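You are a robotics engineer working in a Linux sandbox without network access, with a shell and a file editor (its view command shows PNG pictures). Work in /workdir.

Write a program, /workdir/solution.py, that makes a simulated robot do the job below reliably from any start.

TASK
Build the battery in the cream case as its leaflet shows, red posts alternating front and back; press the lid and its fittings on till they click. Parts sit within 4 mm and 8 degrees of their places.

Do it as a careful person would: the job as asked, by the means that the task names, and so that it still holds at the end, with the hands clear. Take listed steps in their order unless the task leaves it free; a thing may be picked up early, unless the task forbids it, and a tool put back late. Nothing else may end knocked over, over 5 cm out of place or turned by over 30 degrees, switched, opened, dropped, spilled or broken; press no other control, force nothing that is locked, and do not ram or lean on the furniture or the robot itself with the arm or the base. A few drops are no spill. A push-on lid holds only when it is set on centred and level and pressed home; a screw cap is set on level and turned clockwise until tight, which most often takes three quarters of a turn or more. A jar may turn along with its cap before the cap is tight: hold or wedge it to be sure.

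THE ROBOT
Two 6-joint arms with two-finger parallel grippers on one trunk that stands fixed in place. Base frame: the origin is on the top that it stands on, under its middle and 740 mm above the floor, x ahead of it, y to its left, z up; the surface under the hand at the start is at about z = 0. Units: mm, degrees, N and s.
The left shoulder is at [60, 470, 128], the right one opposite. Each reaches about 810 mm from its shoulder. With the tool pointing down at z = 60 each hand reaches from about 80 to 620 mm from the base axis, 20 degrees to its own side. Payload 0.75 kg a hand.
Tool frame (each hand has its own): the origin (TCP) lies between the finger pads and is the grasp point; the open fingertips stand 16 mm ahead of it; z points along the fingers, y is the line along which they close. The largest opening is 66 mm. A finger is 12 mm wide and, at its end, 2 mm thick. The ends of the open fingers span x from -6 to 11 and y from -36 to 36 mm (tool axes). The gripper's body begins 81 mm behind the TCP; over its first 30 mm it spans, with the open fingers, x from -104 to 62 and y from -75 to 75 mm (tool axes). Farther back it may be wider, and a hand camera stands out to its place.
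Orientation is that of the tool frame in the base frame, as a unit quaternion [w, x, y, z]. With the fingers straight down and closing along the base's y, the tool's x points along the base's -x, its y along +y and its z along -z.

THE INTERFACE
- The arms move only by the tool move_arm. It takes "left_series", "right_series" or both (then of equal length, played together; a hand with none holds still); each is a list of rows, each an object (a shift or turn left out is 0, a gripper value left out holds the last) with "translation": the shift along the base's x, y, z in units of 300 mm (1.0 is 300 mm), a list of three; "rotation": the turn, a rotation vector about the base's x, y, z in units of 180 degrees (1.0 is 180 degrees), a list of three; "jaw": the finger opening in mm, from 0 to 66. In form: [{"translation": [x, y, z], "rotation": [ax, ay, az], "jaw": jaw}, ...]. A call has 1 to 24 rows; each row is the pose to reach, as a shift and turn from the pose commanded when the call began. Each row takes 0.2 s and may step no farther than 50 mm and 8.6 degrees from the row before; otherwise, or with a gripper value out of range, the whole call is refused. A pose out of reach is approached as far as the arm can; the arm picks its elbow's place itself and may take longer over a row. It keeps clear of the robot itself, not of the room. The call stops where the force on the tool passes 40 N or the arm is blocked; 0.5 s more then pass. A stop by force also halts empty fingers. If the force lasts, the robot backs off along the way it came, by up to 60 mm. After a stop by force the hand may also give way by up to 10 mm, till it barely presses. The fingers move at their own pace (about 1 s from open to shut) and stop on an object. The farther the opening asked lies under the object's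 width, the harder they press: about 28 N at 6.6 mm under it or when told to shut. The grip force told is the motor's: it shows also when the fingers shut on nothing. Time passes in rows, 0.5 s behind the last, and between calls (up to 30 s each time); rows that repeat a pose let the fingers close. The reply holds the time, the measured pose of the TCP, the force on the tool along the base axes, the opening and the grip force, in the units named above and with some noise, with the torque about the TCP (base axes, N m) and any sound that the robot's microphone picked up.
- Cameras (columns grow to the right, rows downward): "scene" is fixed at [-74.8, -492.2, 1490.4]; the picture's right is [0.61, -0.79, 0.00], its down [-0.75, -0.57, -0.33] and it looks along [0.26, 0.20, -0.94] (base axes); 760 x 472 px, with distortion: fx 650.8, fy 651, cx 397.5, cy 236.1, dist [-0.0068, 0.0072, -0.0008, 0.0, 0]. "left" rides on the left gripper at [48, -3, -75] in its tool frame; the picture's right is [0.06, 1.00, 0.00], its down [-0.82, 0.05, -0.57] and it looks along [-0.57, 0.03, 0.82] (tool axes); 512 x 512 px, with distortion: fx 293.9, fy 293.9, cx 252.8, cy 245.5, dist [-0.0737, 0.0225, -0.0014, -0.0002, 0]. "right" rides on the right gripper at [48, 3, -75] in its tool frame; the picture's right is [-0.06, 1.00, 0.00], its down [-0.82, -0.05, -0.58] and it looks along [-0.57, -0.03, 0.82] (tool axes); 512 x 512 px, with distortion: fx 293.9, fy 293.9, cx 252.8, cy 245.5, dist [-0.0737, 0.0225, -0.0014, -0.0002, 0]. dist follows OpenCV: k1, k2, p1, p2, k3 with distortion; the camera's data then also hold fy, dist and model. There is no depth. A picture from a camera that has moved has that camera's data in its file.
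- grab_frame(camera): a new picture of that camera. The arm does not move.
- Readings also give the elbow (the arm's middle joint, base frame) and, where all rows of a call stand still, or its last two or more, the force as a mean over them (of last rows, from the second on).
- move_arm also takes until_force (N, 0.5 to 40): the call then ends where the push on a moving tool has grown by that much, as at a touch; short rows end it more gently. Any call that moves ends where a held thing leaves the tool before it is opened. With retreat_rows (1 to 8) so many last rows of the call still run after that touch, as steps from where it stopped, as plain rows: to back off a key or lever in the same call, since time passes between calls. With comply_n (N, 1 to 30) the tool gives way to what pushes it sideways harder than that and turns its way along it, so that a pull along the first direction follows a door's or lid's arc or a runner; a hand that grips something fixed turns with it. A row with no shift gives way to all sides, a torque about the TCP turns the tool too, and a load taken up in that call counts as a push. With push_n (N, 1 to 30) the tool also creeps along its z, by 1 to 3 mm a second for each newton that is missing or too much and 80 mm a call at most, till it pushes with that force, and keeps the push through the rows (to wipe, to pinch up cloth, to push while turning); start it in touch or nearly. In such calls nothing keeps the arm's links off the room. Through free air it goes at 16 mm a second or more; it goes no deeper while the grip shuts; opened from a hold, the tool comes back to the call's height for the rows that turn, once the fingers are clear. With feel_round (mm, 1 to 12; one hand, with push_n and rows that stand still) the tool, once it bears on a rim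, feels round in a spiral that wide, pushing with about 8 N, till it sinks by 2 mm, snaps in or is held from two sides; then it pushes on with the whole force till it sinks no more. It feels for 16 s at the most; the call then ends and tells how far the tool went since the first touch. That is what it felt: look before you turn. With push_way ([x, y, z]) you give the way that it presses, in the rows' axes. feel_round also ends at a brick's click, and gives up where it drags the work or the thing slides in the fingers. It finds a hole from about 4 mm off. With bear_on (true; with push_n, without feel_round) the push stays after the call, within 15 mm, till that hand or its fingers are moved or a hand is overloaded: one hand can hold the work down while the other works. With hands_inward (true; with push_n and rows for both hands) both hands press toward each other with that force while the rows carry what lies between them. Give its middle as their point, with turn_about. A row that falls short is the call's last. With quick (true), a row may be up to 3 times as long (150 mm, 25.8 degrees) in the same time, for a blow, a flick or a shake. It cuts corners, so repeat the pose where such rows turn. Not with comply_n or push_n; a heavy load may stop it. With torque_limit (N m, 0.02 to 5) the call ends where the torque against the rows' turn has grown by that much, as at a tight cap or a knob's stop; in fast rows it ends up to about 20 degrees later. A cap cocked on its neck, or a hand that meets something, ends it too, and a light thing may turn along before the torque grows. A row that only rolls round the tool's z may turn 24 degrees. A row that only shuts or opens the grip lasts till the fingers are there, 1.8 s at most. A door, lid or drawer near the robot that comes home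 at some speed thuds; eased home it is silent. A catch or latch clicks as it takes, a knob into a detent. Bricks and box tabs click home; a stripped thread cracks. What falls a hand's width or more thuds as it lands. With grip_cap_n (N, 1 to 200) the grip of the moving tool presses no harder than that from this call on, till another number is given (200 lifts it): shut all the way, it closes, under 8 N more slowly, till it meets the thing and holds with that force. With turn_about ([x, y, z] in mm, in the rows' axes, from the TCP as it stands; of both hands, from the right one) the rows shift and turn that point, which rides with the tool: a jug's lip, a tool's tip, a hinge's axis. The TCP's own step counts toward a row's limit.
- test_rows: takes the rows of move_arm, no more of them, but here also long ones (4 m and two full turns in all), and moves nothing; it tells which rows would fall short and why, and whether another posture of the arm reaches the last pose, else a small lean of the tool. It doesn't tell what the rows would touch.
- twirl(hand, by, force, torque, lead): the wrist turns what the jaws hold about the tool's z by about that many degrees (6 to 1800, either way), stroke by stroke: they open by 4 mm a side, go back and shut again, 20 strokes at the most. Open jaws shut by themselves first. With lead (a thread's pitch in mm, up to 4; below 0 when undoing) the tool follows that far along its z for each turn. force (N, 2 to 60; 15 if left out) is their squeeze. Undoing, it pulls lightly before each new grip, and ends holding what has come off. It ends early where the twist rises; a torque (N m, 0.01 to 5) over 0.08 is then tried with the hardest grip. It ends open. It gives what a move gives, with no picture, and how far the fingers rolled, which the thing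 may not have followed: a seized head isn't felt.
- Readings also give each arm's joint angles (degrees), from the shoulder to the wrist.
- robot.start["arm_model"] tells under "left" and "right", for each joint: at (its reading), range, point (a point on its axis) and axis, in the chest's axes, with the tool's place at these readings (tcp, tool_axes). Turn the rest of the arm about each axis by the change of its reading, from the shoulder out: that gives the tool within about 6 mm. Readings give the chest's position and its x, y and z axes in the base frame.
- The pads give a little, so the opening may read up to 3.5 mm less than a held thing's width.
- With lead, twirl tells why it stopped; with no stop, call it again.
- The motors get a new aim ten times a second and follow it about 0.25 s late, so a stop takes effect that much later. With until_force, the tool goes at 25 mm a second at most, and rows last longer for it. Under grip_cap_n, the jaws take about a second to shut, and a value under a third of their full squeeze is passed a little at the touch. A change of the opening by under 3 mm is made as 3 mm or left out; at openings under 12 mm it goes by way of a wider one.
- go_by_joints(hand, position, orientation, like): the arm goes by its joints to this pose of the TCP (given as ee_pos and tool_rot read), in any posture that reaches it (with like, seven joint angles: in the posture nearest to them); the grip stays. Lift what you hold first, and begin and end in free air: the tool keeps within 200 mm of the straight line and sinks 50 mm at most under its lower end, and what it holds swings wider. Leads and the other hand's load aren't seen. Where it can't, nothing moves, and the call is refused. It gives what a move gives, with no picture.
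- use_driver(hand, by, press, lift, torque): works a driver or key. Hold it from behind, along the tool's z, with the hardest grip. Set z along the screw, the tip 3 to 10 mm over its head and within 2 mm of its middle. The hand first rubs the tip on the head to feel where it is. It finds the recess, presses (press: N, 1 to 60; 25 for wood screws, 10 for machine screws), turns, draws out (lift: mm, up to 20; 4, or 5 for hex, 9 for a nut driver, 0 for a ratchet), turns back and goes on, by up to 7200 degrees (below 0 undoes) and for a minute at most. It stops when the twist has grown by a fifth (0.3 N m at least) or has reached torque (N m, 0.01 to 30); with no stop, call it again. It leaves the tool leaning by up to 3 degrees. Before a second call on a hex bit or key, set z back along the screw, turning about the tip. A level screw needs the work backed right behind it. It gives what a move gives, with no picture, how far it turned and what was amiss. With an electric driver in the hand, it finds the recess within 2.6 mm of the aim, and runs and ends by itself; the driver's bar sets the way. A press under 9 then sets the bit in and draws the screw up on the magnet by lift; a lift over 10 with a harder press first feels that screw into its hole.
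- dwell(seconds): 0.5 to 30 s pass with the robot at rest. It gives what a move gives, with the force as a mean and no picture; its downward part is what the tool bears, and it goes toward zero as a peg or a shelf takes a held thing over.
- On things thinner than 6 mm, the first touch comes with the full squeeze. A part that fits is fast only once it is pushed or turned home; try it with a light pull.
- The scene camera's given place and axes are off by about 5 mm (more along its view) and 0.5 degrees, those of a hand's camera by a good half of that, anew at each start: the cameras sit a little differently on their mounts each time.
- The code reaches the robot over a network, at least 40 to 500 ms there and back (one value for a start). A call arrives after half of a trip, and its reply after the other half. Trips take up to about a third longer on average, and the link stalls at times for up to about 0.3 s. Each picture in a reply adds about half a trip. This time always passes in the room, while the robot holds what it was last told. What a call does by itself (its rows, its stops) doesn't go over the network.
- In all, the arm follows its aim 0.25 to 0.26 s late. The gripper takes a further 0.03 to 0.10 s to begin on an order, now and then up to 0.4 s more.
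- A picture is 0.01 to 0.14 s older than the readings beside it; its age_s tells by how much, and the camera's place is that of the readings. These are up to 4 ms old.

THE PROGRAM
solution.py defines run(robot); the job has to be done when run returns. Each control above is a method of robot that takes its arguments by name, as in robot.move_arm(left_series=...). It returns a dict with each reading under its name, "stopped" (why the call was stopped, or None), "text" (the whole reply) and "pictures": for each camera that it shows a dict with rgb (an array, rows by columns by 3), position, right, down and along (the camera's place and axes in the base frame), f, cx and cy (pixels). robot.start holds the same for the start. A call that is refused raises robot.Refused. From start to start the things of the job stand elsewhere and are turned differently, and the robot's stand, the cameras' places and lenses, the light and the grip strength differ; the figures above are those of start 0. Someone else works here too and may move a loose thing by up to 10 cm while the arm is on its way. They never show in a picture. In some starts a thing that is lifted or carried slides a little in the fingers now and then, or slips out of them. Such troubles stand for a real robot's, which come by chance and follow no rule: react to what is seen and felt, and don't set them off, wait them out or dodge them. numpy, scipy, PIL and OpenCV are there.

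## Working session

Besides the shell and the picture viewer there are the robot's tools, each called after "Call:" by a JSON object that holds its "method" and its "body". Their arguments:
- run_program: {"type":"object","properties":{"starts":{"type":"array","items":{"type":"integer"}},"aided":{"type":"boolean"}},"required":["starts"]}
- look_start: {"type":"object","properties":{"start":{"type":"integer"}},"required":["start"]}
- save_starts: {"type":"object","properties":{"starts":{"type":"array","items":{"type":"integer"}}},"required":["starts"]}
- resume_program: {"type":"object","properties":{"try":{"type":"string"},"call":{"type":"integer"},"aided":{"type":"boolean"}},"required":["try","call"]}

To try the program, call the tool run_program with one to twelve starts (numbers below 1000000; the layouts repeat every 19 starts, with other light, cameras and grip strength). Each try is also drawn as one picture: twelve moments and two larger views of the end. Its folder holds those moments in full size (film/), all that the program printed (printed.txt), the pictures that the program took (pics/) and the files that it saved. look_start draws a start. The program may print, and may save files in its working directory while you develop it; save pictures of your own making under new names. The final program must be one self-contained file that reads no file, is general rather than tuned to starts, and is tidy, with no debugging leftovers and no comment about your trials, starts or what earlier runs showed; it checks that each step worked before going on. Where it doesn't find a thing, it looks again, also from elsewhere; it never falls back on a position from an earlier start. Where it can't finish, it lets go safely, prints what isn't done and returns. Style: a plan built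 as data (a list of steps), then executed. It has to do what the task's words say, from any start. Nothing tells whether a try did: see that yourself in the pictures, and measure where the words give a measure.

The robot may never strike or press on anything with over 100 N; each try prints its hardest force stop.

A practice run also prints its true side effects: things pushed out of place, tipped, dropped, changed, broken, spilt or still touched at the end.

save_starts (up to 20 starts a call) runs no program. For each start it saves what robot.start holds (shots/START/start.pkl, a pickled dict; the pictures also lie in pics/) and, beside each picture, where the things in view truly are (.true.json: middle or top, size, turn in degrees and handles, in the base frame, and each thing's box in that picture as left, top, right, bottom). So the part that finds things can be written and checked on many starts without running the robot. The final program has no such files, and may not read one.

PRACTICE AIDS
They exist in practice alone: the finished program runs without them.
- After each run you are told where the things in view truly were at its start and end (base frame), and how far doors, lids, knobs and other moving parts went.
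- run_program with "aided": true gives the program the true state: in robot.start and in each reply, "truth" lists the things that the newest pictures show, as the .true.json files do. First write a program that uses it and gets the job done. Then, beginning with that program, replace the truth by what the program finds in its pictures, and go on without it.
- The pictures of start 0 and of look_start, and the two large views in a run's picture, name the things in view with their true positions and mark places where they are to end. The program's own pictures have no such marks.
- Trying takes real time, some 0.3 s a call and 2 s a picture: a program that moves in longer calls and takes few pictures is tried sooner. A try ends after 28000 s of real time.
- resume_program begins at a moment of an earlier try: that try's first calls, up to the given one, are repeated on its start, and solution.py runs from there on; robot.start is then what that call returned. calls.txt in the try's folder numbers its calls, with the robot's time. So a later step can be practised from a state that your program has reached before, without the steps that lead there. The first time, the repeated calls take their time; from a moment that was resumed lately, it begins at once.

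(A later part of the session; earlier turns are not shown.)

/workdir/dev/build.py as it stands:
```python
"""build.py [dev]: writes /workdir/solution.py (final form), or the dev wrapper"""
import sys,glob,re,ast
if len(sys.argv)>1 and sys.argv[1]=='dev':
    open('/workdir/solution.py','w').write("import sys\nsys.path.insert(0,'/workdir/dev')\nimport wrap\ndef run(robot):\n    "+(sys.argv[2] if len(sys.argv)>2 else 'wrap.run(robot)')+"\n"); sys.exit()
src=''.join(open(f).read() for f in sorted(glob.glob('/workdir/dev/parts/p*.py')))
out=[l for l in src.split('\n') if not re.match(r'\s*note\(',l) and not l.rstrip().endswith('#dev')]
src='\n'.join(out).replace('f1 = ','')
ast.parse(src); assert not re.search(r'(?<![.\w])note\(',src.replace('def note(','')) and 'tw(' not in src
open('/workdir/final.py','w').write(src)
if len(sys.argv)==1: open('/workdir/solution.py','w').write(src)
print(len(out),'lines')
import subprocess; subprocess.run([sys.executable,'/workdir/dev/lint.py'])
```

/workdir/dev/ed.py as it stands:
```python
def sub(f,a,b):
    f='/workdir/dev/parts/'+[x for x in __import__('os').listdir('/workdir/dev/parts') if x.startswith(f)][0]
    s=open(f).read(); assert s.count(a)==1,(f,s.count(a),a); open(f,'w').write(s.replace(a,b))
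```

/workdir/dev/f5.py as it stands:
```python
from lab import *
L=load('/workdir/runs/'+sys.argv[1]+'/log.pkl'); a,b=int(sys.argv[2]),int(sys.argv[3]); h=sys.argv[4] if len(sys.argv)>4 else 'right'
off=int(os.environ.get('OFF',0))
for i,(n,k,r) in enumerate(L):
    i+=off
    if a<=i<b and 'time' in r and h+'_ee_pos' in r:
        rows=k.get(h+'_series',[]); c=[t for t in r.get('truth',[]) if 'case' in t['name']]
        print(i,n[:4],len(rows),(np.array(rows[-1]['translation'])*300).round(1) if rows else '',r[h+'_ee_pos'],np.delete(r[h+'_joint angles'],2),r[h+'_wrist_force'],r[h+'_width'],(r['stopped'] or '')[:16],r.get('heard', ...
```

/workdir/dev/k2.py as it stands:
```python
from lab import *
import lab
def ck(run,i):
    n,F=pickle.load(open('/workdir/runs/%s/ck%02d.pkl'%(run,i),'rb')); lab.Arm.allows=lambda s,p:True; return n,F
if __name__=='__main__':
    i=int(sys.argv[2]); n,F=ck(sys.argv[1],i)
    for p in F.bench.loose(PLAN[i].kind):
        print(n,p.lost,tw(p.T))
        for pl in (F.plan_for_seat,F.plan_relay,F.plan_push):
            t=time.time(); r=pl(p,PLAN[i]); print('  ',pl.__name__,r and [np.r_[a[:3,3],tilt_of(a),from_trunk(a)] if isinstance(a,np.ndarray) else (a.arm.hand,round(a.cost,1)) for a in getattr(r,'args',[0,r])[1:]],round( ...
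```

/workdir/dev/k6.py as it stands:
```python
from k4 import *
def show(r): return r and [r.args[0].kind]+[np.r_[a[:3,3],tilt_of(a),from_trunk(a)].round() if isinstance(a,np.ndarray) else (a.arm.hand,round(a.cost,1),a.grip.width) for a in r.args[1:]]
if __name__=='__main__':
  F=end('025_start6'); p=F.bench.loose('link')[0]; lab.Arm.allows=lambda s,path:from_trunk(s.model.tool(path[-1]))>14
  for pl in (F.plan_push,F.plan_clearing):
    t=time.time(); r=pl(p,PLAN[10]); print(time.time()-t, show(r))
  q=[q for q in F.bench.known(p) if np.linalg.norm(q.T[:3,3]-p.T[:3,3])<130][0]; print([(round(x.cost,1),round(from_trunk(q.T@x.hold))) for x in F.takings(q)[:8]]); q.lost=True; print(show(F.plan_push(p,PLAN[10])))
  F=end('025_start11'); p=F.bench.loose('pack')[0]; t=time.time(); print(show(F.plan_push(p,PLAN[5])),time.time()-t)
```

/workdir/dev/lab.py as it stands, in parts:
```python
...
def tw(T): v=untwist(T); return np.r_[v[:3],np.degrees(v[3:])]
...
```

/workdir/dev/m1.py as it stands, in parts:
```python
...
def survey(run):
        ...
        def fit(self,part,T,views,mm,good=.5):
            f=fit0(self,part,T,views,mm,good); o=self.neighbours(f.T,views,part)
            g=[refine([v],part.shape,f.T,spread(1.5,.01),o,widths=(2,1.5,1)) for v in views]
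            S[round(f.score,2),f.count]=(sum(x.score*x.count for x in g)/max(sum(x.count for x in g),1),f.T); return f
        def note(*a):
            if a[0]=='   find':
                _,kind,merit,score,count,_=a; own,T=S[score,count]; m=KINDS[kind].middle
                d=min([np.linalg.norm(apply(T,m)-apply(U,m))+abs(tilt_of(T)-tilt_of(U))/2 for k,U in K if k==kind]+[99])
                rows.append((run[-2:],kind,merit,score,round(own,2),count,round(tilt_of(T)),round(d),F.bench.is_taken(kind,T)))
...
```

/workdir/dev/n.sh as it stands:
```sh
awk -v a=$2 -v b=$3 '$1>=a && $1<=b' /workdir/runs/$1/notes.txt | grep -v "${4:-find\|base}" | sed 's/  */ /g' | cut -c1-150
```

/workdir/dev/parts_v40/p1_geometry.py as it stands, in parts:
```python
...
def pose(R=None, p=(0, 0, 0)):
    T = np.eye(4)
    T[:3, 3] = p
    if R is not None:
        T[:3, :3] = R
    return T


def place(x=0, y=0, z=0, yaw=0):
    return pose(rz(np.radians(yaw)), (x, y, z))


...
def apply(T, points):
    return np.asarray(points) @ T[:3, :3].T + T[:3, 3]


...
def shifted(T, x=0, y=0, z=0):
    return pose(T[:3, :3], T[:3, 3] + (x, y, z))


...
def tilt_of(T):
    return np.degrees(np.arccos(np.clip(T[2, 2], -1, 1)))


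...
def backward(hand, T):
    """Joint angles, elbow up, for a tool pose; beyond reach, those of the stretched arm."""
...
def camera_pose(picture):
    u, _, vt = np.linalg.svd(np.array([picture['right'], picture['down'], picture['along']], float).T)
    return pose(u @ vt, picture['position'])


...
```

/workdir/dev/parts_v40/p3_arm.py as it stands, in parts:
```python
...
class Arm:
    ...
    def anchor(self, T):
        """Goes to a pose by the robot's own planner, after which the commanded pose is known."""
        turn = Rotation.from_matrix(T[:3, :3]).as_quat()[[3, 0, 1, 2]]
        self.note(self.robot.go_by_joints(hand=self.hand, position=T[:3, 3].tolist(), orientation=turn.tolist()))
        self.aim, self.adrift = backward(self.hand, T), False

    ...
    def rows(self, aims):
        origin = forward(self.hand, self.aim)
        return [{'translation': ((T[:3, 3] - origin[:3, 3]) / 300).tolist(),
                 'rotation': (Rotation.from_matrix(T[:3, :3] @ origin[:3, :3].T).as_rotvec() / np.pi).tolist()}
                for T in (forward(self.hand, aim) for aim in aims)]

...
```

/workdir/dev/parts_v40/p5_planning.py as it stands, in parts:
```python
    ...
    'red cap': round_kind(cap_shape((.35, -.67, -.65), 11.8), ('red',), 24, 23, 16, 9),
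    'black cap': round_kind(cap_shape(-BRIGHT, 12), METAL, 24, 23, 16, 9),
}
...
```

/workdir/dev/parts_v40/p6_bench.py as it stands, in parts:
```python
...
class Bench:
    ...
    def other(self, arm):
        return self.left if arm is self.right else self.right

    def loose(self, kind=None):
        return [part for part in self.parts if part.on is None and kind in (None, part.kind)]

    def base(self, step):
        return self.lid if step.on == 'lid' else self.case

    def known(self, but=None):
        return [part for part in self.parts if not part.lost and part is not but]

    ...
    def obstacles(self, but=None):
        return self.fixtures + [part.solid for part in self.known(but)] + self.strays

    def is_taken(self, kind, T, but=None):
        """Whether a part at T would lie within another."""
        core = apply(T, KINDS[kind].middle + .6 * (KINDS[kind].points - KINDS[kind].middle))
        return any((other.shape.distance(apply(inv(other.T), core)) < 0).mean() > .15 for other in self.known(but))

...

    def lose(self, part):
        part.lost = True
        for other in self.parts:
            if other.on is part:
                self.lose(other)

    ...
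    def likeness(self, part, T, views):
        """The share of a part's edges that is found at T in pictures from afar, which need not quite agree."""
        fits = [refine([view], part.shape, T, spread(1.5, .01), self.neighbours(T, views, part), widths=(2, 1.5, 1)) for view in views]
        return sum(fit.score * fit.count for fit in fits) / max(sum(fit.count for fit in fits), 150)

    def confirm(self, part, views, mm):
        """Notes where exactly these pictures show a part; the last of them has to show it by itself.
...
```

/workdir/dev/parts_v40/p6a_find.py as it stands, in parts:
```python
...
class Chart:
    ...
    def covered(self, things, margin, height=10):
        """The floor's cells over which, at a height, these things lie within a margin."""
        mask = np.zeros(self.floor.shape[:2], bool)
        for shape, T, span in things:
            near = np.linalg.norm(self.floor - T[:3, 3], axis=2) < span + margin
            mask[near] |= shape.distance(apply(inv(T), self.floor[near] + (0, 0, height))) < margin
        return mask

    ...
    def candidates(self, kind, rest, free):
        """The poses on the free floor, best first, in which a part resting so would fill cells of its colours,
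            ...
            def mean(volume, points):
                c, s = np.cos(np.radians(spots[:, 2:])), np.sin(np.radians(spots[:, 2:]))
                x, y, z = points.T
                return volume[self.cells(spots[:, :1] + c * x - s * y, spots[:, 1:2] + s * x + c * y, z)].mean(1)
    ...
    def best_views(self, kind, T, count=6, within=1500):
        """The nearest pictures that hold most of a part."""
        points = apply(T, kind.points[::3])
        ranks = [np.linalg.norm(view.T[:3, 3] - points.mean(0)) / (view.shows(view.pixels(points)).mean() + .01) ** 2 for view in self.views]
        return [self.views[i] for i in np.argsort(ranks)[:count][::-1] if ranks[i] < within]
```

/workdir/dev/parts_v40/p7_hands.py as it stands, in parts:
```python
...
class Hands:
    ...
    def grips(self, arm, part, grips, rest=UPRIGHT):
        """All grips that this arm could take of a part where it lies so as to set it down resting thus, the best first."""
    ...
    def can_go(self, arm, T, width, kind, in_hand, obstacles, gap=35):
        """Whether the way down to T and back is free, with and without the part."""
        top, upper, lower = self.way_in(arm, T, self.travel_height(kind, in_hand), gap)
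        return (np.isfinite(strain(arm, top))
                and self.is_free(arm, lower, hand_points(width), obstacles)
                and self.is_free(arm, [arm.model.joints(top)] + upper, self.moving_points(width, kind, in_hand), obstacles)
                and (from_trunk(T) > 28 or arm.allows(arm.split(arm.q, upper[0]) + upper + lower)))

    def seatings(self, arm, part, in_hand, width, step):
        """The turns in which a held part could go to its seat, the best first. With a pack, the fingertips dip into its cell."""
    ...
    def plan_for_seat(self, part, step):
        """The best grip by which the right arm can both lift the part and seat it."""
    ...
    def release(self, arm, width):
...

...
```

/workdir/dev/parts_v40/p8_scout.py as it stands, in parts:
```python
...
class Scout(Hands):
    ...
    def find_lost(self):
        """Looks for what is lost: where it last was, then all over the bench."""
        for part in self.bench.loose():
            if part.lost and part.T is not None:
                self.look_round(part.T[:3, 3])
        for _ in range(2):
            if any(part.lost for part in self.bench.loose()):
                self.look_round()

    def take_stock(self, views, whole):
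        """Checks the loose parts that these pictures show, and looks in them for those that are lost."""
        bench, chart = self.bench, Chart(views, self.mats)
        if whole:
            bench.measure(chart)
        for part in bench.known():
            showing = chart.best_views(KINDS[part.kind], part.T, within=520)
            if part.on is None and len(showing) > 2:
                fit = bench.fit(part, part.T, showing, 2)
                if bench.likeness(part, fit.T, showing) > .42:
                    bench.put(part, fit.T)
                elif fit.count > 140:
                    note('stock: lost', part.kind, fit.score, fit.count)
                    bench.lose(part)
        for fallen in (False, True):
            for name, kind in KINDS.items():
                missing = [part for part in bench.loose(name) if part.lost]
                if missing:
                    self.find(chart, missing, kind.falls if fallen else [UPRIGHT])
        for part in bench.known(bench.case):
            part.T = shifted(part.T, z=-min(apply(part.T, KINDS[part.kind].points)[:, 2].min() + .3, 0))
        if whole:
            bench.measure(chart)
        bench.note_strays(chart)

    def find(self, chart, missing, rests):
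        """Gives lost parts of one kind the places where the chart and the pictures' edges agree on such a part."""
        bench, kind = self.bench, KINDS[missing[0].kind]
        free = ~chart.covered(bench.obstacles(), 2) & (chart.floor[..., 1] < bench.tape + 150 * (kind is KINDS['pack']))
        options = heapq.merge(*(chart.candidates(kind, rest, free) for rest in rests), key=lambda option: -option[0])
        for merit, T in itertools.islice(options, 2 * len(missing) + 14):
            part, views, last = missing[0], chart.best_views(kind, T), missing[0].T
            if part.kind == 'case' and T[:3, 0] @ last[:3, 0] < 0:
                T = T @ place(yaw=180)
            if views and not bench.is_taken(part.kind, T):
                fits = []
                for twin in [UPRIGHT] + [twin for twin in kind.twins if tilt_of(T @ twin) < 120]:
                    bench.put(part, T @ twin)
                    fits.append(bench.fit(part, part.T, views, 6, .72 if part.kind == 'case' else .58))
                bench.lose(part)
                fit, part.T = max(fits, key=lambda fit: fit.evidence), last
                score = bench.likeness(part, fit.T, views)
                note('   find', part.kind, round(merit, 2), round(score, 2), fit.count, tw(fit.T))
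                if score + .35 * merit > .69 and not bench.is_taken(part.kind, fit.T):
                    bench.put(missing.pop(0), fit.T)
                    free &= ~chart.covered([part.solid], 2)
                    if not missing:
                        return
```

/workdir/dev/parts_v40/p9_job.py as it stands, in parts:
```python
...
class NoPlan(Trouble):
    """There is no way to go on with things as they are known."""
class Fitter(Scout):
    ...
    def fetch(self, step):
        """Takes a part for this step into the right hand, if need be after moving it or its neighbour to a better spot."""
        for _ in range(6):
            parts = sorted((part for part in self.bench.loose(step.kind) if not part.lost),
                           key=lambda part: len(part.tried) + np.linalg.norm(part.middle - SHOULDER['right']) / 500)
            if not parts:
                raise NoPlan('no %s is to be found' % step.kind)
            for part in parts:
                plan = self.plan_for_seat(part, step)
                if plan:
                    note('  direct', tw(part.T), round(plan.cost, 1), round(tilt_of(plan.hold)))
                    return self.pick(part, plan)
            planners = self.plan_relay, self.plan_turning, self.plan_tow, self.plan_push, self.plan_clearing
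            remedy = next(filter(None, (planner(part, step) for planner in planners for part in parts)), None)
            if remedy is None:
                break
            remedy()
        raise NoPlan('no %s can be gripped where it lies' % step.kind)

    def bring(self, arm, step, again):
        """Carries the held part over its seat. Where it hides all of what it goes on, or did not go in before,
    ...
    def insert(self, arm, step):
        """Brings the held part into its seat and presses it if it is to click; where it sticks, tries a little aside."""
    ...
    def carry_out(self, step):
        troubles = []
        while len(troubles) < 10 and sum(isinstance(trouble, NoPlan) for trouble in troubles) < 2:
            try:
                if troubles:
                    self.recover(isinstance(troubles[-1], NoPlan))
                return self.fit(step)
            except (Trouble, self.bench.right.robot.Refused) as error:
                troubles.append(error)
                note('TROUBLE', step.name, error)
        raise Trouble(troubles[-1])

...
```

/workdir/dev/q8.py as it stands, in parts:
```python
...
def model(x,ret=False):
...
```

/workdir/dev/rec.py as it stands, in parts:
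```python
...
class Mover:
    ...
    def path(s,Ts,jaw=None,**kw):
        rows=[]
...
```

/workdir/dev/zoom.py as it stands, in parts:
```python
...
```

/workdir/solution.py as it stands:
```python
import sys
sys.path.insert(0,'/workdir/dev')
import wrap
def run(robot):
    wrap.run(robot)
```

```bash
cd /workdir/dev; cat parts/p3_arm.py
```

```text
# ---------------------------------------------------------------- moving an arm

LIGHT = np.array([1, 0, 0, 1, 1, 1], bool)  # the joints that bear little weight
SHAKE = np.radians([.6, -.6, .5, -.5, .4, -.4, .3, -.3, .2, -.2, 0])


class Trouble(Exception):
    """A step did not go as meant."""


class Arm:
    """One arm, moved between true poses. Its aim leads the joints by their sag and their friction."""

    def __init__(self, robot, hand):
        self.robot, self.hand = robot, hand
        self.model = Calibration(hand, robot.start)
        self.trim, self.shaken = np.zeros(6), np.zeros(6, bool)
        self.load, self.squeeze = 0., 200
        self.wall = -565
        self.clicks = 0
        self.note(robot.start)
        self.aim, self.adrift = self.q, True

    def note(self, reply):
        self.reply = reply
        self.q = backward(self.hand, read_pose(reply, self.hand))
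        self.width = reply[self.hand + '_width']
        self.listen(reply)

    def listen(self, reply):
        """Counts the catches that were heard to take, less those that let go again."""
        heard = str(reply.get('heard'))
        self.clicks += heard.count('snap') + heard.count('click') - heard.count('pop')

    @property
    def tool(self):
        return self.model.tool(self.q)

    def elbow_room(self, q):
        """How far the upper arm's corner, which swings out behind the shoulder, keeps from the wall at the right."""
        return SHOULDER[self.hand][1] + 300 * np.sin(q[1]) * np.sin(q[0]) - 45 - self.wall

    def anchor(self, T):
        """Goes to a pose by the robot's own planner, after which the commanded pose is known."""
        turn = Rotation.from_matrix(T[:3, :3]).as_quat()[[3, 0, 1, 2]]
        self.note(self.robot.go_by_joints(hand=self.hand, position=T[:3, 3].tolist(), orientation=turn.tolist()))
        self.aim, self.adrift = backward(self.hand, T), False

    def levers(self, q, point):
        """How a point that rides with the tool shifts, and how the tool turns, with each joint."""
        tool, frames = self.model.chain(q)
        axes = np.array([F[:3, k] for F, k in zip(frames, AXES)])
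        return np.c_[np.cross(axes, apply(tool, point) - np.array(frames)[:6, :3, 3]), axes].T

    def play(self, q):
        """Middle and half width of the band in which each joint comes to rest beside its aim."""
        fore = abs(np.sin(q[1] + q[2]))
        shoulder = .1 + (.58 + .34 * self.load) * abs(np.sin(q[1] + .2) + fore)
        elbow = .1 + (.36 + .4 * self.load) * fore
        roll, pitch = -self.levers(q, (0, 0, 0))[2, 3:5] / HAND_LENGTH * np.add((.45, .2), .72 * self.load)
        return (np.radians([.05, shoulder, elbow, roll - .03, pitch - .08, 0]) + self.trim,
                np.radians([.14, .12 + .55 * shoulder, .15 + .42 * elbow, .17, .22, .25]))

    def rows(self, aims):
        origin = forward(self.hand, self.aim)
        return [{'translation': ((T[:3, 3] - origin[:3, 3]) / 300).tolist(),
                 'rotation': (Rotation.from_matrix(T[:3, :3] @ origin[:3, :3].T).as_rotvec() / np.pi).tolist()}
                for T in (forward(self.hand, aim) for aim in aims)]

    def send(self, aims, jaw=None, **options):
        """One call. False where it was stopped or fell short; after that the aim is only a guess."""
        rows = self.rows(aims)
        if jaw is not None:
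            rows = [dict(row, jaw=float(np.clip(jaw, 0, 66))) for row in rows]
        self.note(self.robot.move_arm(**{self.hand + '_series': rows}, **options))
        done = not self.reply['stopped'] and 'out of reach' not in self.reply['text']
        self.aim = aims[-1]
        if not done:
            self.aim, self.adrift = self.q - (0 if 'measured one' in self.reply['text'] else self.play(self.q)[0]), True
        return done

    def allows(self, path):
        """Whether the robot would follow these joint angles without meeting itself."""
        picks = np.unique(np.linspace(0, len(path) - 1, 24).round().astype(int))
        try:
            reply = self.robot.test_rows(**{self.hand + '_series': self.rows([path[i] for i in picks])})
        except self.robot.Refused:
            return True
        return 'would fall short' not in reply['text']

    def split(self, a, b, mm=36, degrees=7.):
        """Even steps from one set of joint angles to another, none too long for a row. An outstretched arm goes
        slowly, or its friction would be taken for a push."""
        count = 1
        while True:
            path = [a + (b - a) * i / count for i in range(count + 1)]
            poses = [forward(self.hand, q) for q in path]
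            worst = np.max([np.divide(apart(A, B), (mm, degrees)) for A, B in zip(poses, poses[1:])])
            pace = np.clip((np.degrees(min(a[2], b[2])) - 30 - 14 * self.load) / 4, 2.5 - self.load, 12)
            worst = max(worst, (np.degrees(abs(b - a)) / (12, pace * (2 - self.load), pace, 12, 12, 12)).max() / count)
            if worst <= 1:
                return path[1:]
            count = int(count * worst) + 1

    def straight(self, A, B, step=30):
        distance, angle = apart(A, B)
        count = int(max(distance / step, angle / 6)) + 1
        return [self.model.joints(between(A, B, (i + 1) / count)) for i in range(count)]

    def follow(self, path, jaw=None, free=True):
        """Runs through a list of joint angles. In free air it learns how far the joints now sag."""
        start = last = self.q
        way, aims, self.shaken = np.zeros(6), [self.aim], np.zeros(6, bool)
        for q in path:
            moves = abs(q - last) > np.radians(.15)
            way, last = np.where(moves, np.sign(q - last), way), np.where(moves, q, last)
            sag, band = self.play(q)
            aims += self.split(aims[-1], q - sag + way * band, 48, 8.3)
        for first in range(1, len(aims), 21):
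            if not self.send(aims[first:first + 21], jaw):
                return False
        if free:
            self.learn(way * ((self.q - start) * way > np.radians(.8)))
        return True

    def learn(self, way):
        if self.adrift:
            return
        sag, band = self.play(self.q)
        lag = self.q - self.aim - sag
        self.trim = self.trim + ~LIGHT * np.where(way != 0, .5 * (lag + way * band), lag - lag.clip(-band, band))

    def line(self, T, step=30, free=True):
        return self.follow(self.straight(self.tool, T, step), free=free)

    def nudge(self, turn, free=True, shake=False):
        """Turns some joints a little, their play taken up first; the others are left without strain.
        Those to shake swing about their aim, ever less, and so come to rest right on it."""
        sag, band = self.play(self.q)
        way, pull = np.sign(turn), self.aim + sag - self.q
        pull = np.where(way == 0, pull.clip(-.5 * band, .5 * band), way * np.maximum(pull * way, .9 * band))
        aim = self.q - sag + np.where(shake, 0, pull) + turn
        done = self.send(self.split(self.aim, aim, 10) + [aim + swing * shake for swing in SHAKE if np.any(shake)])
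        if free and not done:
            raise Trouble('the %s hand has met something' % self.hand)
        if free:
            self.learn(way * (np.arange(6) == 2))

    def sink(self, point, mm):
        """Lowers a point that rides with the tool by the shoulder alone."""
        self.nudge(-np.eye(6)[1] * mm / self.levers(self.q, point)[2, 1], free=False)

    def correct(self, T, point, above=0., within=1., span=30., finely=False):
        """One correction toward a pose, judged at a point that rides with the tool and a span around it. With above,
        the point is to stay that much higher, where the shoulder alone can lower it. True where none was needed.
        Elbow and forearm make no small turns well, so the wrist makes up for them."""
        self.trim = self.trim + .7 * self.shaken * (self.q - self.aim - self.play(self.q)[0])
        low = self.q.copy()
        for _ in range(3):
            tool, J = self.model.tool(low), self.levers(low, point)
            miss = np.r_[apply(T, point) - apply(tool, point), untwist(T @ inv(tool))[3:]]
            low[1] += miss[2] / J[2, 1]
        if np.linalg.norm(miss[:3]) > 30 or np.linalg.norm(miss[3:]) > .3:
            raise Trouble('the %s hand is far from where it should be' % self.hand)
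        turn, shake = np.zeros(6), LIGHT & finely & (not self.shaken.any())
        if np.linalg.norm(miss * (1, 1, 0, 0, 0, span)) > within or np.degrees(np.linalg.norm(miss[3:5])) > 1.5 or shake.any():
            used = abs(np.linalg.solve(J, miss)) >= np.radians([0, 0, .8 * np.cos(low[3]) ** 2, .5, 0, 0])
            weights = np.array([1, 1, 1, 10, 10, 100])
            turn[used] = np.linalg.lstsq(weights[:, None] * J[:, used], weights * miss, rcond=None)[0]
            matters = abs(turn) * np.linalg.norm(J.T * (1, 1, 1, 40, 40, span), axis=1) > .4 * within
            shake |= LIGHT & finely & matters
            turn[LIGHT & ~matters & ~shake] = 0
        turn[1] += low[1] - self.q[1] + above / J[2, 1]
        if abs(turn[1] * J[2, 1]) < .8 + min(.25 * above, 2):
            turn[1] = 0
        if turn.any():
            self.shaken = shake if shake.any() else self.shaken & (turn == 0)
            self.nudge(turn, shake=shake)
        return not turn.any()

    def settle(self, T, point=(0, 0, 0), within=1.2, rounds=4):
        return any(self.correct(T, point, 0, within) for _ in range(rounds))

    def press(self, point):
        """Pushes straight down ever harder, each joint by its share so that the tool does not tilt, till
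        something clicks; then eases off."""
        aim, felt, clicks = self.q - self.play(self.q)[0], 0, self.clicks
        for force in (12, 19, 25, 29, 32, 35):
            aim = aim - SOFTNESS * self.levers(self.q, point)[2] / 1000 * np.clip(force - felt, 0, 12)
            tool = self.tool #dev
            done = self.send(self.split(self.aim, aim, 8) + [aim])
            felt = self.reply[self.hand + '_wrist_force'][2]
            note('   press', force, self.reply[self.hand + '_wrist_force'], tw(inv(tool) @ self.tool), self.clicks)
            if self.clicks > clicks or not done:
                break
        self.send(self.split(self.aim, .4 * self.aim + .6 * (self.q - self.play(self.q)[0])))

    def jaws(self, width, force=200):
        self.send([self.aim] * 2, width, **({} if force == self.squeeze else {'grip_cap_n': force}))
        self.squeeze = force
        return self.width

    def look(self, margin=4):
        """A new picture of this arm's camera, with the fingers masked."""
        reply = self.robot.grab_frame(camera=self.hand)
        picture = reply['pictures'][self.hand]
        self.listen(reply)
        self.q = backward(self.hand, camera_pose(picture) @ inv(self.model.mount))
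        view = View(picture, self.tool @ self.model.eye)
        view.mask_fingers(self.model.eye, self.width, margin)
        view.q, view.hand = self.q, self.hand
        return view
```

```bash
cd /workdir/dev; grep -n "pillar" ../runs/040_start61/notes.txt | cut -c1-160 | head -30; for r in ../runs/037_start42 ../runs/040_start42 ../runs/040_start80; do grep "find pillar" $r/notes.txt | cut -c1-130| head -5; done; cat m3.py; echo; cat ../runs/0{37,40}_*/notes.txt | grep " find " | awk '{ if ($4=="red"||$4=="black") {k=$4; m=$6; s=$7} else {k=$4; m=$5; s=$6}; v=s+.35*m; printf "%s %.2f\n", k, int(v*20)/20}' | sort | uniq -c | awk '{a[$2]=a[$2]" "$3":"$1} END {for (k in a) print k, a[k]}'
```

```text
39: 136  238    find pillar 0.72 0.67 433 [ 185.49 -374.53   -0.22   -0.04    0.07   -0.  ]
40: 136  238    find pillar 0.64 0.35 431 [ 165.09 -163.66   -0.05   -0.17   -0.03    0.  ]
41: 136  238    find pillar 0.45 0.38 461 [   4.54 -569.06    0.06   -0.01   -0.03   -0.  ]
42: 136  238    find pillar 0.48 0.37 465 [ 101.48 -570.26    0.02    0.06   -0.      0.  ]
43: 136  238    find pillar 0.43 0.24 442 [  30.2  -363.36    0.12   -0.03   -0.04    0.  ]
44: 136  238    find pillar 0.45 0.19 476 [ 160.24 -437.63    0.08   -0.09   -0.02    0.  ]
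45: 136  238    find pillar 0.48 0.3 417 [  81.64 -344.3    -0.22   -0.05   -0.04    0.  ]
46: 136  238    find pillar 0.44 0.06 0 [493.47 120.4    0.     0.     0.     0.  ]
47: 136  238    find pillar 0.45 0.0 0 [491.48 105.4    0.     0.     0.     0.  ]
48: 136  238    find pillar 0.55 0.56 234 [ -42.68 -503.57    0.12    0.04    0.02   -0.  ]
333: 687 1153 STEP 11 pillar on cell 1 cpu 123
335: 690 1158 confirm pillar 0.6 47 0.6 47 [ 0.49 -0.33  0.   -0.06  0.04  0.  ]
336: 692 1160 confirm pillar 0.56 129 0.56 82 [-0.12  0.23  0.03 -0.2  -0.05 -0.  ]
337: 696 1165 confirm pillar 0.53 82 0.53 82 [ 0.18 -0.06  0.07 -0.29 -0.08  0.  ]
350: 714 1195 STEP 12 pillar on cell 6 cpu 125
351: 714 1195 TROUBLE pillar on cell 6 no pillar can be gripped where it lies
352: 788 1315 TROUBLE pillar on cell 6 no pillar can be gripped where it lies
 136  212    find pillar 0.66 0.33 431 [ 167.59 -164.26   -0.08    0.21   -0.09    0.  ]
 136  212    find pillar 0.68 0.73 435 [ 185.53 -374.87   -0.04   -0.07    0.01   -0.  ]
 136  212    find pillar 0.44 0.21 464 [  -0.04 -574.53    0.09   -0.      0.     -0.  ]
 136  212    find pillar 0.48 0.08 0 [491.47 109.54   0.     0.     0.     0.  ]
 136  212    find pillar 0.4 0.18 439 [  29.2  -362.24    0.02   -0.06   -0.05    0.  ]
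 134  198    find pillar 0.65 0.38 428 [ 164.49 -162.34    0.12   -0.3    -0.03    0.  ]
 134  198    find pillar 0.62 0.65 445 [ 185.17 -373.53   -0.41   -0.01    0.02   -0.  ]
 134  198    find pillar 0.44 0.18 400 [  29.66 -362.95    0.29    0.04    0.01   -0.  ]
 134  198    find pillar 0.46 0.0 0 [489.44 118.44   0.     0.     0.     0.  ]
 134  198    find pillar 0.46 0.3 485 [ 161.5  -438.24   -0.29   -0.14    0.2    -0.  ]
 131  218    find pillar 0.71 0.66 448 [ 185.61 -374.9    -0.25   -0.18   -0.04    0.  ]
 131  218    find pillar 0.69 0.35 432 [ 165.42 -163.81    0.11   -0.23   -0.04    0.  ]
 131  218    find pillar 0.49 0.0 0 [491.44 108.61   0.     0.     0.     0.  ]
 131  218    find pillar 0.44 0.28 476 [ 163.01 -437.49    0.07    0.01    0.17   -0.  ]
 131  218    find pillar 0.45 0.28 361 [  67.55 -357.17   -0.29   -0.04    0.08    0.  ]
from m1 import *
for run in sys.argv[1:]:
    F,vs,K=survey(run); rows=[]; lab.note=lambda *a:rows.append(a); t=time.time(); F.take_stock(vs,True)
    print(run,round(time.time()-t),[p.kind for p in F.bench.parts if p.lost],sorted((round(float(r[3]+.35*r[2]),2),r[1]) for r in rows if .58<r[3]+.35*r[2]<.83))

strip  0.75:2 0.80:6 0.85:23 0.90:15 0.95:1 1.00:1
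pillar  0.15:3 0.20:4 0.30:3 0.35:3 0.40:9 0.45:6 0.50:4 0.55:5 0.60:3 0.65:2 0.75:1 0.80:4 0.85:12 0.90:12 0.95:16 1.00:5
red  0.85:2 0.90:2 0.95:5 1.00:6 1.05:9
lid  0.95:12 1.00:13
pack  0.40:2 0.45:3 0.50:2 0.55:1 0.70:2 0.75:2 0.80:11 0.85:37 0.90:53 0.95:39 1.00:5
link  0.30:1 0.35:2 0.40:7 0.45:1 0.50:2 0.70:1 0.80:2 0.85:5 0.90:9 0.95:30 1.00:60 1.05:28 1.10:3
black  0.20:1 0.25:2 0.30:7 0.35:9 0.40:4 0.45:1 0.70:2 0.75:1 0.80:1 0.85:1 0.90:8 0.95:7 1.00:5 1.05:6
eye  0.95:2 1.00:15 1.05:7
```

```bash
cd /workdir/dev; for r in ../runs/037_start42 ../runs/040_start42 ../runs/040_start80; do grep "find pillar" $r/notes.txt | grep -n "\[ *11[0-9]" | cut -c1-130; done; cat m1.py; grep -H " find " ../runs/0{37,40}_*/notes.txt | sed 's/red cap/redcap/; s/black cap/blackcap/; s/.*runs.//; s/notes.txt: *//' | awk '{v=$6+.35*$5; if (v>.62 && v<.83) print $1,$4,$5,$6,$7,v,$8,$9,$10}' | cut -c1-90
```

```text
8: 136  212    find pillar 0.4 0.75 486 [ 116.35 -364.84   -0.33   -0.2    -0.09    0.  ]
10: 134  198    find pillar 0.35 0.74 484 [ 116.   -363.92   -0.78   -0.11   -0.04    0.  ]
7: 131  218    find pillar 0.4 0.72 483 [ 116.15 -364.83   -0.45   -0.31    0.02    0.  ]
"""replays the first survey of runs; lists candidates with joint and per-view scores"""
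from show import *
import lab
def survey(run):
    n,F=pickle.load(open('../runs/%s/ck00.pkl'%run,'rb')); V=views(run)
    last=[int(l.split()[0]) for l in open('../runs/%s/notes.txt'%run) if ' label ' in l][0]
    vs=[v for n,v in V.items() if 4<n<=last]
    for v in vs:
        m=(F.bench.left if v.hand=='left' else F.bench.right).model
        v.q=backward(v.hand,camera_pose(v.picture)@inv(m.mount)); v.T=m.tool(v.q)@m.eye
    K=[(p.kind,p.T) for p in F.bench.parts[1:] if p.T is not None]
    for p in F.bench.parts[1:]: p.T,p.lost=None,True
    return F,vs,K
if __name__=='__main__':
    fit0=lab.Bench.fit; out=[]
    for run in sys.argv[1:]:
        F,vs,K=survey(run); K.append(('red cap',place(462.7,41.5))); rows=[]; S={}
        def fit(self,part,T,views,mm,good=.5):
            f=fit0(self,part,T,views,mm,good); o=self.neighbours(f.T,views,part)
            g=[refine([v],part.shape,f.T,spread(1.5,.01),o,widths=(2,1.5,1)) for v in views]
            S[round(f.score,2),f.count]=(sum(x.score*x.count for x in g)/max(sum(x.count for x in g),1),f.T); return f
        def note(*a):
            if a[0]=='   find':
                _,kind,merit,score,count,_=a; own,T=S[score,count]; m=KINDS[kind].middle
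                d=min([np.linalg.norm(apply(T,m)-apply(U,m))+abs(tilt_of(T)-tilt_of(U))/2 for k,U in K if k==kind]+[99])
                rows.append((run[-2:],kind,merit,score,round(own,2),count,round(tilt_of(T)),round(d),F.bench.is_taken(kind,T)))
        lab.Bench.fit=fit; lab.note=note; t=time.time(); F.take_stock(vs,True); print(run,round(time.time()-t),len(rows),[p.kind for p in F.bench.parts if p.lost]); out+=rows
    pickle.dump(out,open('/tmp/m1_%s.pkl'%sys.argv[1],'wb'))
037_start38/127 link 0.57 0.54 597 0.7395 [ 420.87 -633.3
037_start38/127 blackcap 0.37 0.63 360 0.7595 [ 418.34 -625.46
037_start38/127 blackcap 0.31 0.63 357 0.7385 [ 418.34 -625.4
037_start38/127 blackcap 0.41 0.68 314 0.8235 [ 419.96 -636.08
037_start38/127 blackcap 0.37 0.58 529 0.7095 [ 418.12 -625.52
037_start40/125 pack 0.49 0.65 1051 0.8215 [372.33 61.34 7.82
037_start40/125 pillar 0.71 0.43 405 0.6785 [ 306.22 -473.86
037_start42/136 pack 0.47 0.66 1100 0.8245 [377.94 52.26 7.42
037_start44/129 strip 0.72 0.56 733 0.812 [ 376.44 -459.81
037_start44/627 link 0.54 0.64 128 0.829 [ 446.03 -558.38
037_start72/126 pack 0.5 0.6 851 0.775 [307.51 140.08 20.35
040_start42/134 pack 0.56 0.63 982 0.826 [191.58 172.56 4.64
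040_start42/134 pack 0.47 0.63 1064 0.7945 [374.57 54.57 8.16
040_start43/132 pack 0.52 0.55 1071 0.732 [273.28 119.97 1.03
040_start43/132 strip 0.68 0.57 756 0.808 [ 485.86 -260.62
040_start45/127 strip 0.68 0.59 756 0.828 [ 582.59 -295.02
040_start45/127 pillar 0.76 0.42 455 0.686 [ 374.09 -481.71
040_start50/128 pillar 0.68 0.41 455 0.648 [ 202.93 -453.69
040_start52/129 pack 0.53 0.55 1029 0.7355 [292.67 192.41 3.79
040_start52/129 pillar 0.61 0.59 466 0.8035 [ 356.99 -110.86
040_start56/126 pillar 0.67 0.4 475 0.6345 [ 340.33 -512.21
040_start61/136 pack 0.48 0.64 1090 0.808 [378. 51.76 7.54
040_start61/136 strip 0.7 0.54 712 0.785 [ 402.98 -356.75
040_start61/136 pillar 0.55 0.56 234 0.7525 [ -42.68 -503.57
040_start63/129 strip 0.72 0.54 703 0.792 [ 376.98 -459.49
```

```bash
cd /workdir/dev; python3 - <<'E'
from ed import sub
sub('p8','''        for fallen in (False, True):
            for name, kind in KINDS.items():
                missing = [part for part in bench.loose(name) if part.lost]
                if missing:
                    self.find(chart, missing, kind.falls if fallen else [UPRIGHT])
''','''        finds = [find for fallen in (False, True) for name in KINDS if bench.missing(name) for find in self.find(chart, name, fallen)]
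        for _, name, T in sorted(finds, key=lambda find: -find[0]):
            bench.claim(name, T)
''')
s=open('parts/p8_scout.py').read(); i=s.index('    def find(self, chart, missing, rests)')
open('parts/p8_scout.py','w').write(s[:i]+'''    def find(self, chart, name, fallen):
        """Looks where the chart and the pictures' edges agree on a lost part of this kind. Plain finds are noted
        at once; doubtful ones are given with their merit, to be weighed against each other."""
        bench, kind = self.bench, KINDS[name]
        free = ~chart.covered(bench.obstacles(), 2) & (chart.floor[..., 0] > -10) & (chart.floor[..., 1] < bench.tape + 150 * (name == 'pack'))
        options = heapq.merge(*(chart.candidates(kind, rest, free) for rest in (kind.falls if fallen else [UPRIGHT])), key=lambda option: -option[0])
        for filled, T in itertools.islice(options, 2 * len(bench.missing(name)) + 14 + 8 * kind.small):
            part, views = bench.missing(name)[0], chart.best_views(kind, T)
            if name == 'case' and T[:3, 0] @ part.T[:3, 0] < 0:
                T = T @ place(yaw=180)
            if views and not bench.is_taken(name, T):
                fits, last = [], part.T
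                for twin in [UPRIGHT] + [twin for twin in kind.twins if tilt_of(T @ twin) < 120]:
                    bench.put(part, T @ twin)
                    fits.append(bench.fit(part, part.T, views, 6, .72 if name == 'case' else .58))
                bench.lose(part)
                T, part.T = max(fits, key=lambda fit: fit.evidence).T, last
                merit = bench.likeness(part, T, views) + .35 * filled
                note('   find', name, round(filled, 2), round(merit - .35 * filled, 2), fits[0].count, tw(T))
                if merit - .08 * fallen > .84 and bench.claim(name, T):
                    free &= ~chart.covered([part.solid], 2)
                    if not bench.missing(name):
                        return
                elif merit > .69:
                    yield merit - .08 * fallen, name, T
''')
sub('p6_','''    def base(self, step):''','''    def missing(self, kind=None):
        return [part for part in self.loose(kind) if part.lost]

    def base(self, step):''')
sub('p6_','''    def lose(self, part):''','''    def claim(self, kind, T):
        """Gives a lost part of this kind that pose. False where none is lost or the place is taken."""
        if not self.missing(kind) or self.is_taken(kind, T):
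            return False
        self.put(self.missing(kind)[0], T)
        return True

    def lose(self, part):''')
sub('p8','''        for part in self.bench.loose():
            if part.lost and part.T is not None:''','''        for part in self.bench.missing():
            if part.lost and part.T is not None:''')
sub('p8','if any(part.lost for part in self.bench.loose()):','if self.bench.missing():')
sub('p6_','''    def is_taken(self, kind, T, but=None):''','''    def is_taken(self, kind, T):''')
sub('p6_','''.mean() > .15 for other in self.known(but))''','''.mean() > .15 for other in self.known())''')
sub('p9','''            remedy()
        raise NoPlan(''','''            remedy()
        for part in parts:
            self.bench.lose(part)
        raise NoPlan(''')
sub('p9','for trouble in troubles) < 2:','for trouble in troubles) < 3:')
E
grep -n "is_taken" parts/*; cat > m3.py <<'E'
from m1 import *
for run in sys.argv[1:]:
    F,vs,K=survey(run); rows=[]; lab.note=lambda *a:rows.append(a); t=time.time(); F.take_stock(vs,True)
    diff=[(p.kind,tw(p.T).round().tolist()) for p in F.bench.known()[1:] if min([np.linalg.norm(p.middle-apply(U,KINDS[k].middle))+abs(tilt_of(p.T)-tilt_of(U))/2 for k,U in K if k==p.kind]+[99])>4]
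    print(run,round(time.time()-t),len(rows),[p.kind for p in F.bench.parts if p.lost],'DIFF',diff,sorted((round(float(r[3]+.35*r[2]),2),r[1]) for r in rows if .66<r[3]+.35*r[2]<.84),flush=True)
E
(timeout 560 python3 m3.py 040_start61 037_start38 040_start52 037_start72 > /tmp/o1 2>&1 &  timeout 560 python3 m3.py 040_start43 040_start45 040_start42 040_start63 > /tmp/o2 2>&1; wait); cat /tmp/o1 /tmp/o2
```

```text
parts/p6_bench.py:104:    def is_taken(self, kind, T):
parts/p6_bench.py:124:        if not self.missing(kind) or self.is_taken(kind, T):
parts/p8_scout.py:205:            if views and not bench.is_taken(name, T):
040_start61 104 82 [] DIFF [('pillar', [116.0, -364.0, -0.0, -0.0, 0.0, 0.0])] [(0.81, 'pack'), (0.83, 'pillar')]
037_start38 33 20 [] DIFF [] [(0.74, 'link')]
040_start52 105 85 [] DIFF [] [(0.74, 'pack'), (0.81, 'pillar'), (0.82, 'pillar'), (0.83, 'pack')]
037_start72 50 37 [] DIFF [] [(0.76, 'pack')]
040_start43 55 41 [] DIFF [] [(0.73, 'pack'), (0.76, 'pack'), (0.83, 'pack')]
040_start45 23 21 [] DIFF [] [(0.69, 'pillar')]
040_start42 67 44 [] DIFF [] [(0.79, 'pack'), (0.83, 'pack')]
040_start63 27 22 [] DIFF [] []
```

```bash
cd /workdir/dev; ./n.sh 040_start42 570 700 | cut -c1-170 | head -30; grep "find link\|find black\|TROUBLE" ../runs/037_start38/notes.txt | cut -c1-130 | awk '$5>0.5 || /TROU/' | head -20
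```

```text
 570 790 lowered 0.74 [-0.79 -0.03 1.09 -0.24 -0.17 0.17] [-2.1, -1.1, 4.2] None
 574 795 inspect 0.77 94 [-0.06 -0.1 0.03 0.03 -0.1 -0.52]
 574 795 STEP 10 link from cell 4 to 5 cpu 107
 575 795 push link [ 64.04 -347.97 -0.27 -0.14 -0.02 41.09] [ 77.48 -330.3 21. ] [ 44.61 -292.62 21. ] 145.0
 578 806 confirm link 0.74 128 0.74 128 [ 0.18 0.21 -0.07 0.04 -0.06 0.04]
 591 822 confirm link 0.67 124 0.67 124 [-0.08 4.82 -0.1 0.04 -0.02 0.12]
 591 822 relay link [ 32.88 -312.09 -0.44 -0.03 -0.07 41.25] right 46 160 [ 104. -184. 0. 0. 0. 60.]
 594 829 confirm link 0.8 120 0.8 120 [ 0.53 0.68 -0.04 0.13 0.04 0.26]
 596 831 confirm link 0.77 230 0.75 110 [-0.29 -0.2 -0.61 0.34 0.08 -0.08]
 601 835 confirm link 0.51 116 0.51 116 [ 0.23 -0.01 -0.02 0.15 -0.02 0.11]
 604 840 landing False [ 104. -184. 0. 0. 0. 60.]
 606 841 landing False [ 104. -184. 0. 0. 0. 60.]
 609 845 held 0.40 -> 0.59 [-0.54 -0.08 -0.06 -0. -0.02 0.01]
 613 850 confirm link 0.85 110 0.86 110 [ 0.02 0.15 -0.09 0.13 -0. -0.32]
 613 850 TROUBLE link from cell 4 to 5 no link can be gripped where it lies
 691 941 direct [ 104.82 -183.36 -0.22 0.07 -0.2 59.23] 0.0 180
 694 949 otherwise link 0.81 103 0.39 113 90
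 694 949 confirm link 0.81 103 0.81 103 [ 0.44 0.08 -0.11 0.01 0.05 0.51]
 696 951 otherwise link 0.82 209 0.34 197 90
 696 951 confirm link 0.82 209 0.83 106 [ 0.03 0.02 -0.36 0.05 0.14 -0.29]
 700 955 otherwise link 0.78 107 0.41 47 91
 700 955 confirm link 0.78 107 0.77 107 [ 0.32 -0.16 0.04 -0.01 -0.01 0.2 ]
 127  166    find link 0.75 0.74 725 [ 309.75 -433.31   -0.19   -0.07    0.03  145.39]
 127  166    find link 0.75 0.82 763 [ 321.13 -560.46    0.2     0.04    0.11  159.  ]
 127  166    find link 0.74 0.79 764 [ 415.06 -350.62   -0.04   -0.09   -0.06   63.99]
 127  166    find link 0.74 0.78 736 [ 221.95 -622.49   -0.22   -0.16   -0.22   17.23]
 127  166    find link 0.57 0.54 597 [ 420.87 -633.3     8.39   63.69   76.12   76.18]
 127  166    find black cap 0.37 0.63 360 [ 418.34 -625.46   -0.24    0.11   -0.09   -0.  ]
 127  166    find black cap 0.4 0.22 358 [  84.23 -218.32    0.14    0.09    0.01    0.  ]
 127  166    find black cap 0.25 0.24 440 [ 154.82 -431.08    0.44    0.01   -0.01   -0.  ]
 127  166    find black cap 0.36 0.2 443 [  29.35 -585.35    0.24    0.03   -0.06    0.  ]
 127  166    find black cap 0.32 0.28 268 [ 241.23 -435.75    0.24   -0.05    0.03   -0.  ]
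 127  166    find black cap 0.34 0.25 341 [  90.44 -214.86   -0.18    0.02    0.04    0.  ]
 127  166    find black cap 0.32 0.11 25 [487.07   8.59  -0.01   0.01  -0.04   0.  ]
 127  166    find black cap 0.31 0.63 357 [ 418.34 -625.4    -0.2     0.11   -0.1    -0.  ]
 127  166    find black cap 0.29 0.25 361 [ -48.81 -418.5    -0.04    0.02    0.      0.  ]
 127  166    find black cap 0.28 0.26 240 [400.51 125.3    0.04   0.01   0.07   0.  ]
 127  166    find black cap 0.24 0.32 362 [ -57.77 -519.13    0.4     0.01   -0.03   -0.  ]
 127  166    find black cap 0.29 0.21 417 [  22.69 -373.4     0.43    0.02    0.03    0.  ]
 127  166    find black cap 0.25 0.23 110 [482.87 112.03  -0.03  -0.01   0.05  -0.  ]
 127  166    find black cap 0.24 0.28 241 [ 533.93 -451.58    0.11    0.02   -0.04    0.  ]
 127  166    find black cap 0.27 0.21 419 [  98.15 -376.96    0.14    0.02   -0.01   -0.  ]
```

```bash
cd /workdir/dev; cat > r3.py <<'E'
from k4 import *
from k6 import show
from k2 import ck
from show import views
n,F=ck('040_start42',10); V=views('040_start42'); v=V[613]
for p,(k,T,lost,on,held) in zip(F.bench.parts,v.parts): p.T,p.lost=T,lost
p=F.bench.loose('link')[0]; arm=F.bench.right; arm.q=backward('right',camera_pose(v.picture)@inv(arm.model.mount))
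print(tw(p.T),[(q.kind,q.lost) for q in F.bench.loose()])
G=F.grips(arm,p,KINDS['link'].grips); print(len(G),[round(g.cost,1) for g in G[:12]])
for g in G[:4]: print(len(F.seatings(arm,p,inv(g.hold),17,PLAN[10])),F.can_go(arm,p.T@g.hold,30,'link',inv(g.hold),F.bench.obstacles(p)))
print(F.plan_for_seat(p,PLAN[10]))
E
timeout 200 python3 r3.py; python3 f5.py 040_start42 608 617 | cut -c1-170
```

```text
[ 104.73 -182.77   -1.65    0.18   -0.21   59.72] [('case', False), ('link', False), ('pillar', False), ('pillar', False), ('lid', False), ('eye', False), ('strip', False), ('strip', False), ('red cap', False), ('black cap', False)]
0 []
None
608 move 1 [  0.4  -1.5 -20.7] [91.5, -181.8, 32.4] [ 93.2   7.4 123.2 -15.7  62.  -43.4] [-0.4, 2.0, 2.1] 45.0   
610 move 3 [  0.   -1.  -16.5] [91.8, -182.5, 15.6] [ 93.2   9.6 124.3 -16.3  58.9 -42.3] [0.6, 1.4, 3.7] 45.0   
611 move 2 [0. 0. 0.] [91.5, -182.5, 15.4] [ 93.5   9.7 124.4 -16.6  58.8 -42.2] [-0.2, 2.0, 3.3] 57.0   
612 move 8 [ -1.6   2.4 171.2] [88.9, -181.3, 175.9] [ 93.5  -5.2 107.8 -13.4  88.8 -52.3] [-0.2, 0.2, -4.2] 57.0   
614 move 20 [ 238.  -212.2   92.5] [327.0, -392.2, 271.6] [ 13.6 -15.   97.8   3.7  97.1   1. ] [1.6, 1.0, -5.4] 57.0   
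615 move 0  [326.9, -392.0, 271.7] [ 13.6 -15.   97.8   3.8  97.1   1. ] [0.4, 0.8, -4.3] 57.0   
```

```bash
cd /workdir/dev; python3 - <<'E'
from ed import sub
sub('p8','''        for part in bench.known(bench.case):
            part.T = shifted(part.T, z=-min(apply(part.T, KINDS[part.kind].points)[:, 2].min() + .3, 0))
''','')
sub('p6_','''    def lose(self, part):''','''    def ground(self):
        """Takes no part to lie lower than the table."""
        for part in self.known(self.case):
            part.T = shifted(part.T, z=-min(apply(part.T, KINDS[part.kind].points)[:, 2].min() + .3, 0))

    def lose(self, part):''')
sub('p9','''        for _ in range(6):
            parts = sorted(''','''        for _ in range(6):
            self.bench.ground()
            parts = sorted(''')
sub('p7','''        self.release(arm, self.plan.grip.opening)
''','''        self.release(arm, self.plan.grip.opening)
        self.bench.ground()
''')
sub('p7','''            before = arm.tool
            arm.anchor(''','''            before = arm.tool #dev
            arm.anchor(''')
sub('p8','''        bench, left, right = self.bench, self.bench.left, self.bench.right
''','''        left, right = self.bench.left, self.bench.right
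''')
E
python3 - <<'E'
import sys; sys.path.insert(0,'/workdir/dev')
from lab import *
for k,v in KINDS.items(): print(k,len(v.points),v.points.min(0),v.points.max(0),v.middle,round(v.span,1),v.small)
E
cat > r4.py <<'E'
from k2 import *
from show import views
import lab
n,F=ck('040_start45',15); V=views('040_start45'); lab.note=lambda *a:print('   ',*a)
for c,i,mm in ((737,0,3),(740,1,5),(720,0,2)):
    v=V[c]
    for p,(k,T,lost,on,held) in zip(F.bench.parts,v.parts): p.T,p.lost=T,lost
    P=sorted(F.bench.loose('strip'),key=lambda p:p.T[0,3]); F.bench.ground(); print(c,tw(P[i].T)); P[i].tried=[1,2]
    try: F.bench.confirm(P[i],[v],mm)
    except Trouble as e: print(e)
E
timeout 200 python3 r4.py
```

```text
case 121 [-85.3 -40.8   0. ] [85.3 40.8 92. ] [ 0.  0. 46.] 130.8 False
lid 129 [-89.  -44.5   0. ] [89.  44.5 39. ] [ 0.   0.  19.5] 102.0 False
pack 65 [-11.5 -36.    0. ] [ 11.5  36.  102.5] [ 0.    0.   51.25] 105.7 False
strip 57 [-39.  -9.   0.] [39.  9. 20.] [ 0.  0. 10.] 44.1 True
link 39 [-23.   -8.5   0. ] [23.   8.5 10. ] [0. 0. 5.] 25.1 True
pillar 20 [-7.63 -7.11  0.  ] [ 7.63  7.11 40.  ] [ 0.  0. 20.] 40.4 True
eye 19 [-8.25 -8.3   0.  ] [ 8.25  8.12 17.  ] [0.  0.  8.5] 18.9 True
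red cap 25 [-11.4 -11.4   0. ] [11.76 11.76 23.  ] [ 0.   0.  11.5] 25.9 True
black cap 25 [-11.59 -11.59   0.  ] [11.95 11.95 23.  ] [ 0.   0.  11.5] 25.9 True
737 [ 376.78 -329.19   -0.19    0.26    0.04  -90.03]
      otherwise strip 0.65 122 0.53 178 177
    confirm strip 0.65 122 0.65 122 [ 0.75  1.85 -0.2  -0.13 -0.04 -1.29]
740 [ 582.59 -295.02   -0.15   -0.08    0.25   -0.48]
      otherwise strip 0.7 54 0.56 82 179
    confirm strip 0.7 54 0.7 54 [ 0.3   1.1  -0.02  0.03  0.02 -0.26]
720 [ 187.9  -120.64   -0.23    0.03   -0.19  100.42]
      otherwise strip 0.69 126 0.09 84 91
    confirm strip 0.69 126 0.71 126 [ 0.17 -0.07 -0.76  0.07  0.12 -0.01]
```

```bash
cd /workdir/dev; python3 build.py
rm -f ../runs/03[0-689]_*/rgb*.bin ../runs/02*/rgb*.bin; du -sh ../runs
```

```text
unused local plan_tow step
2293 lines
15G	../runs
```

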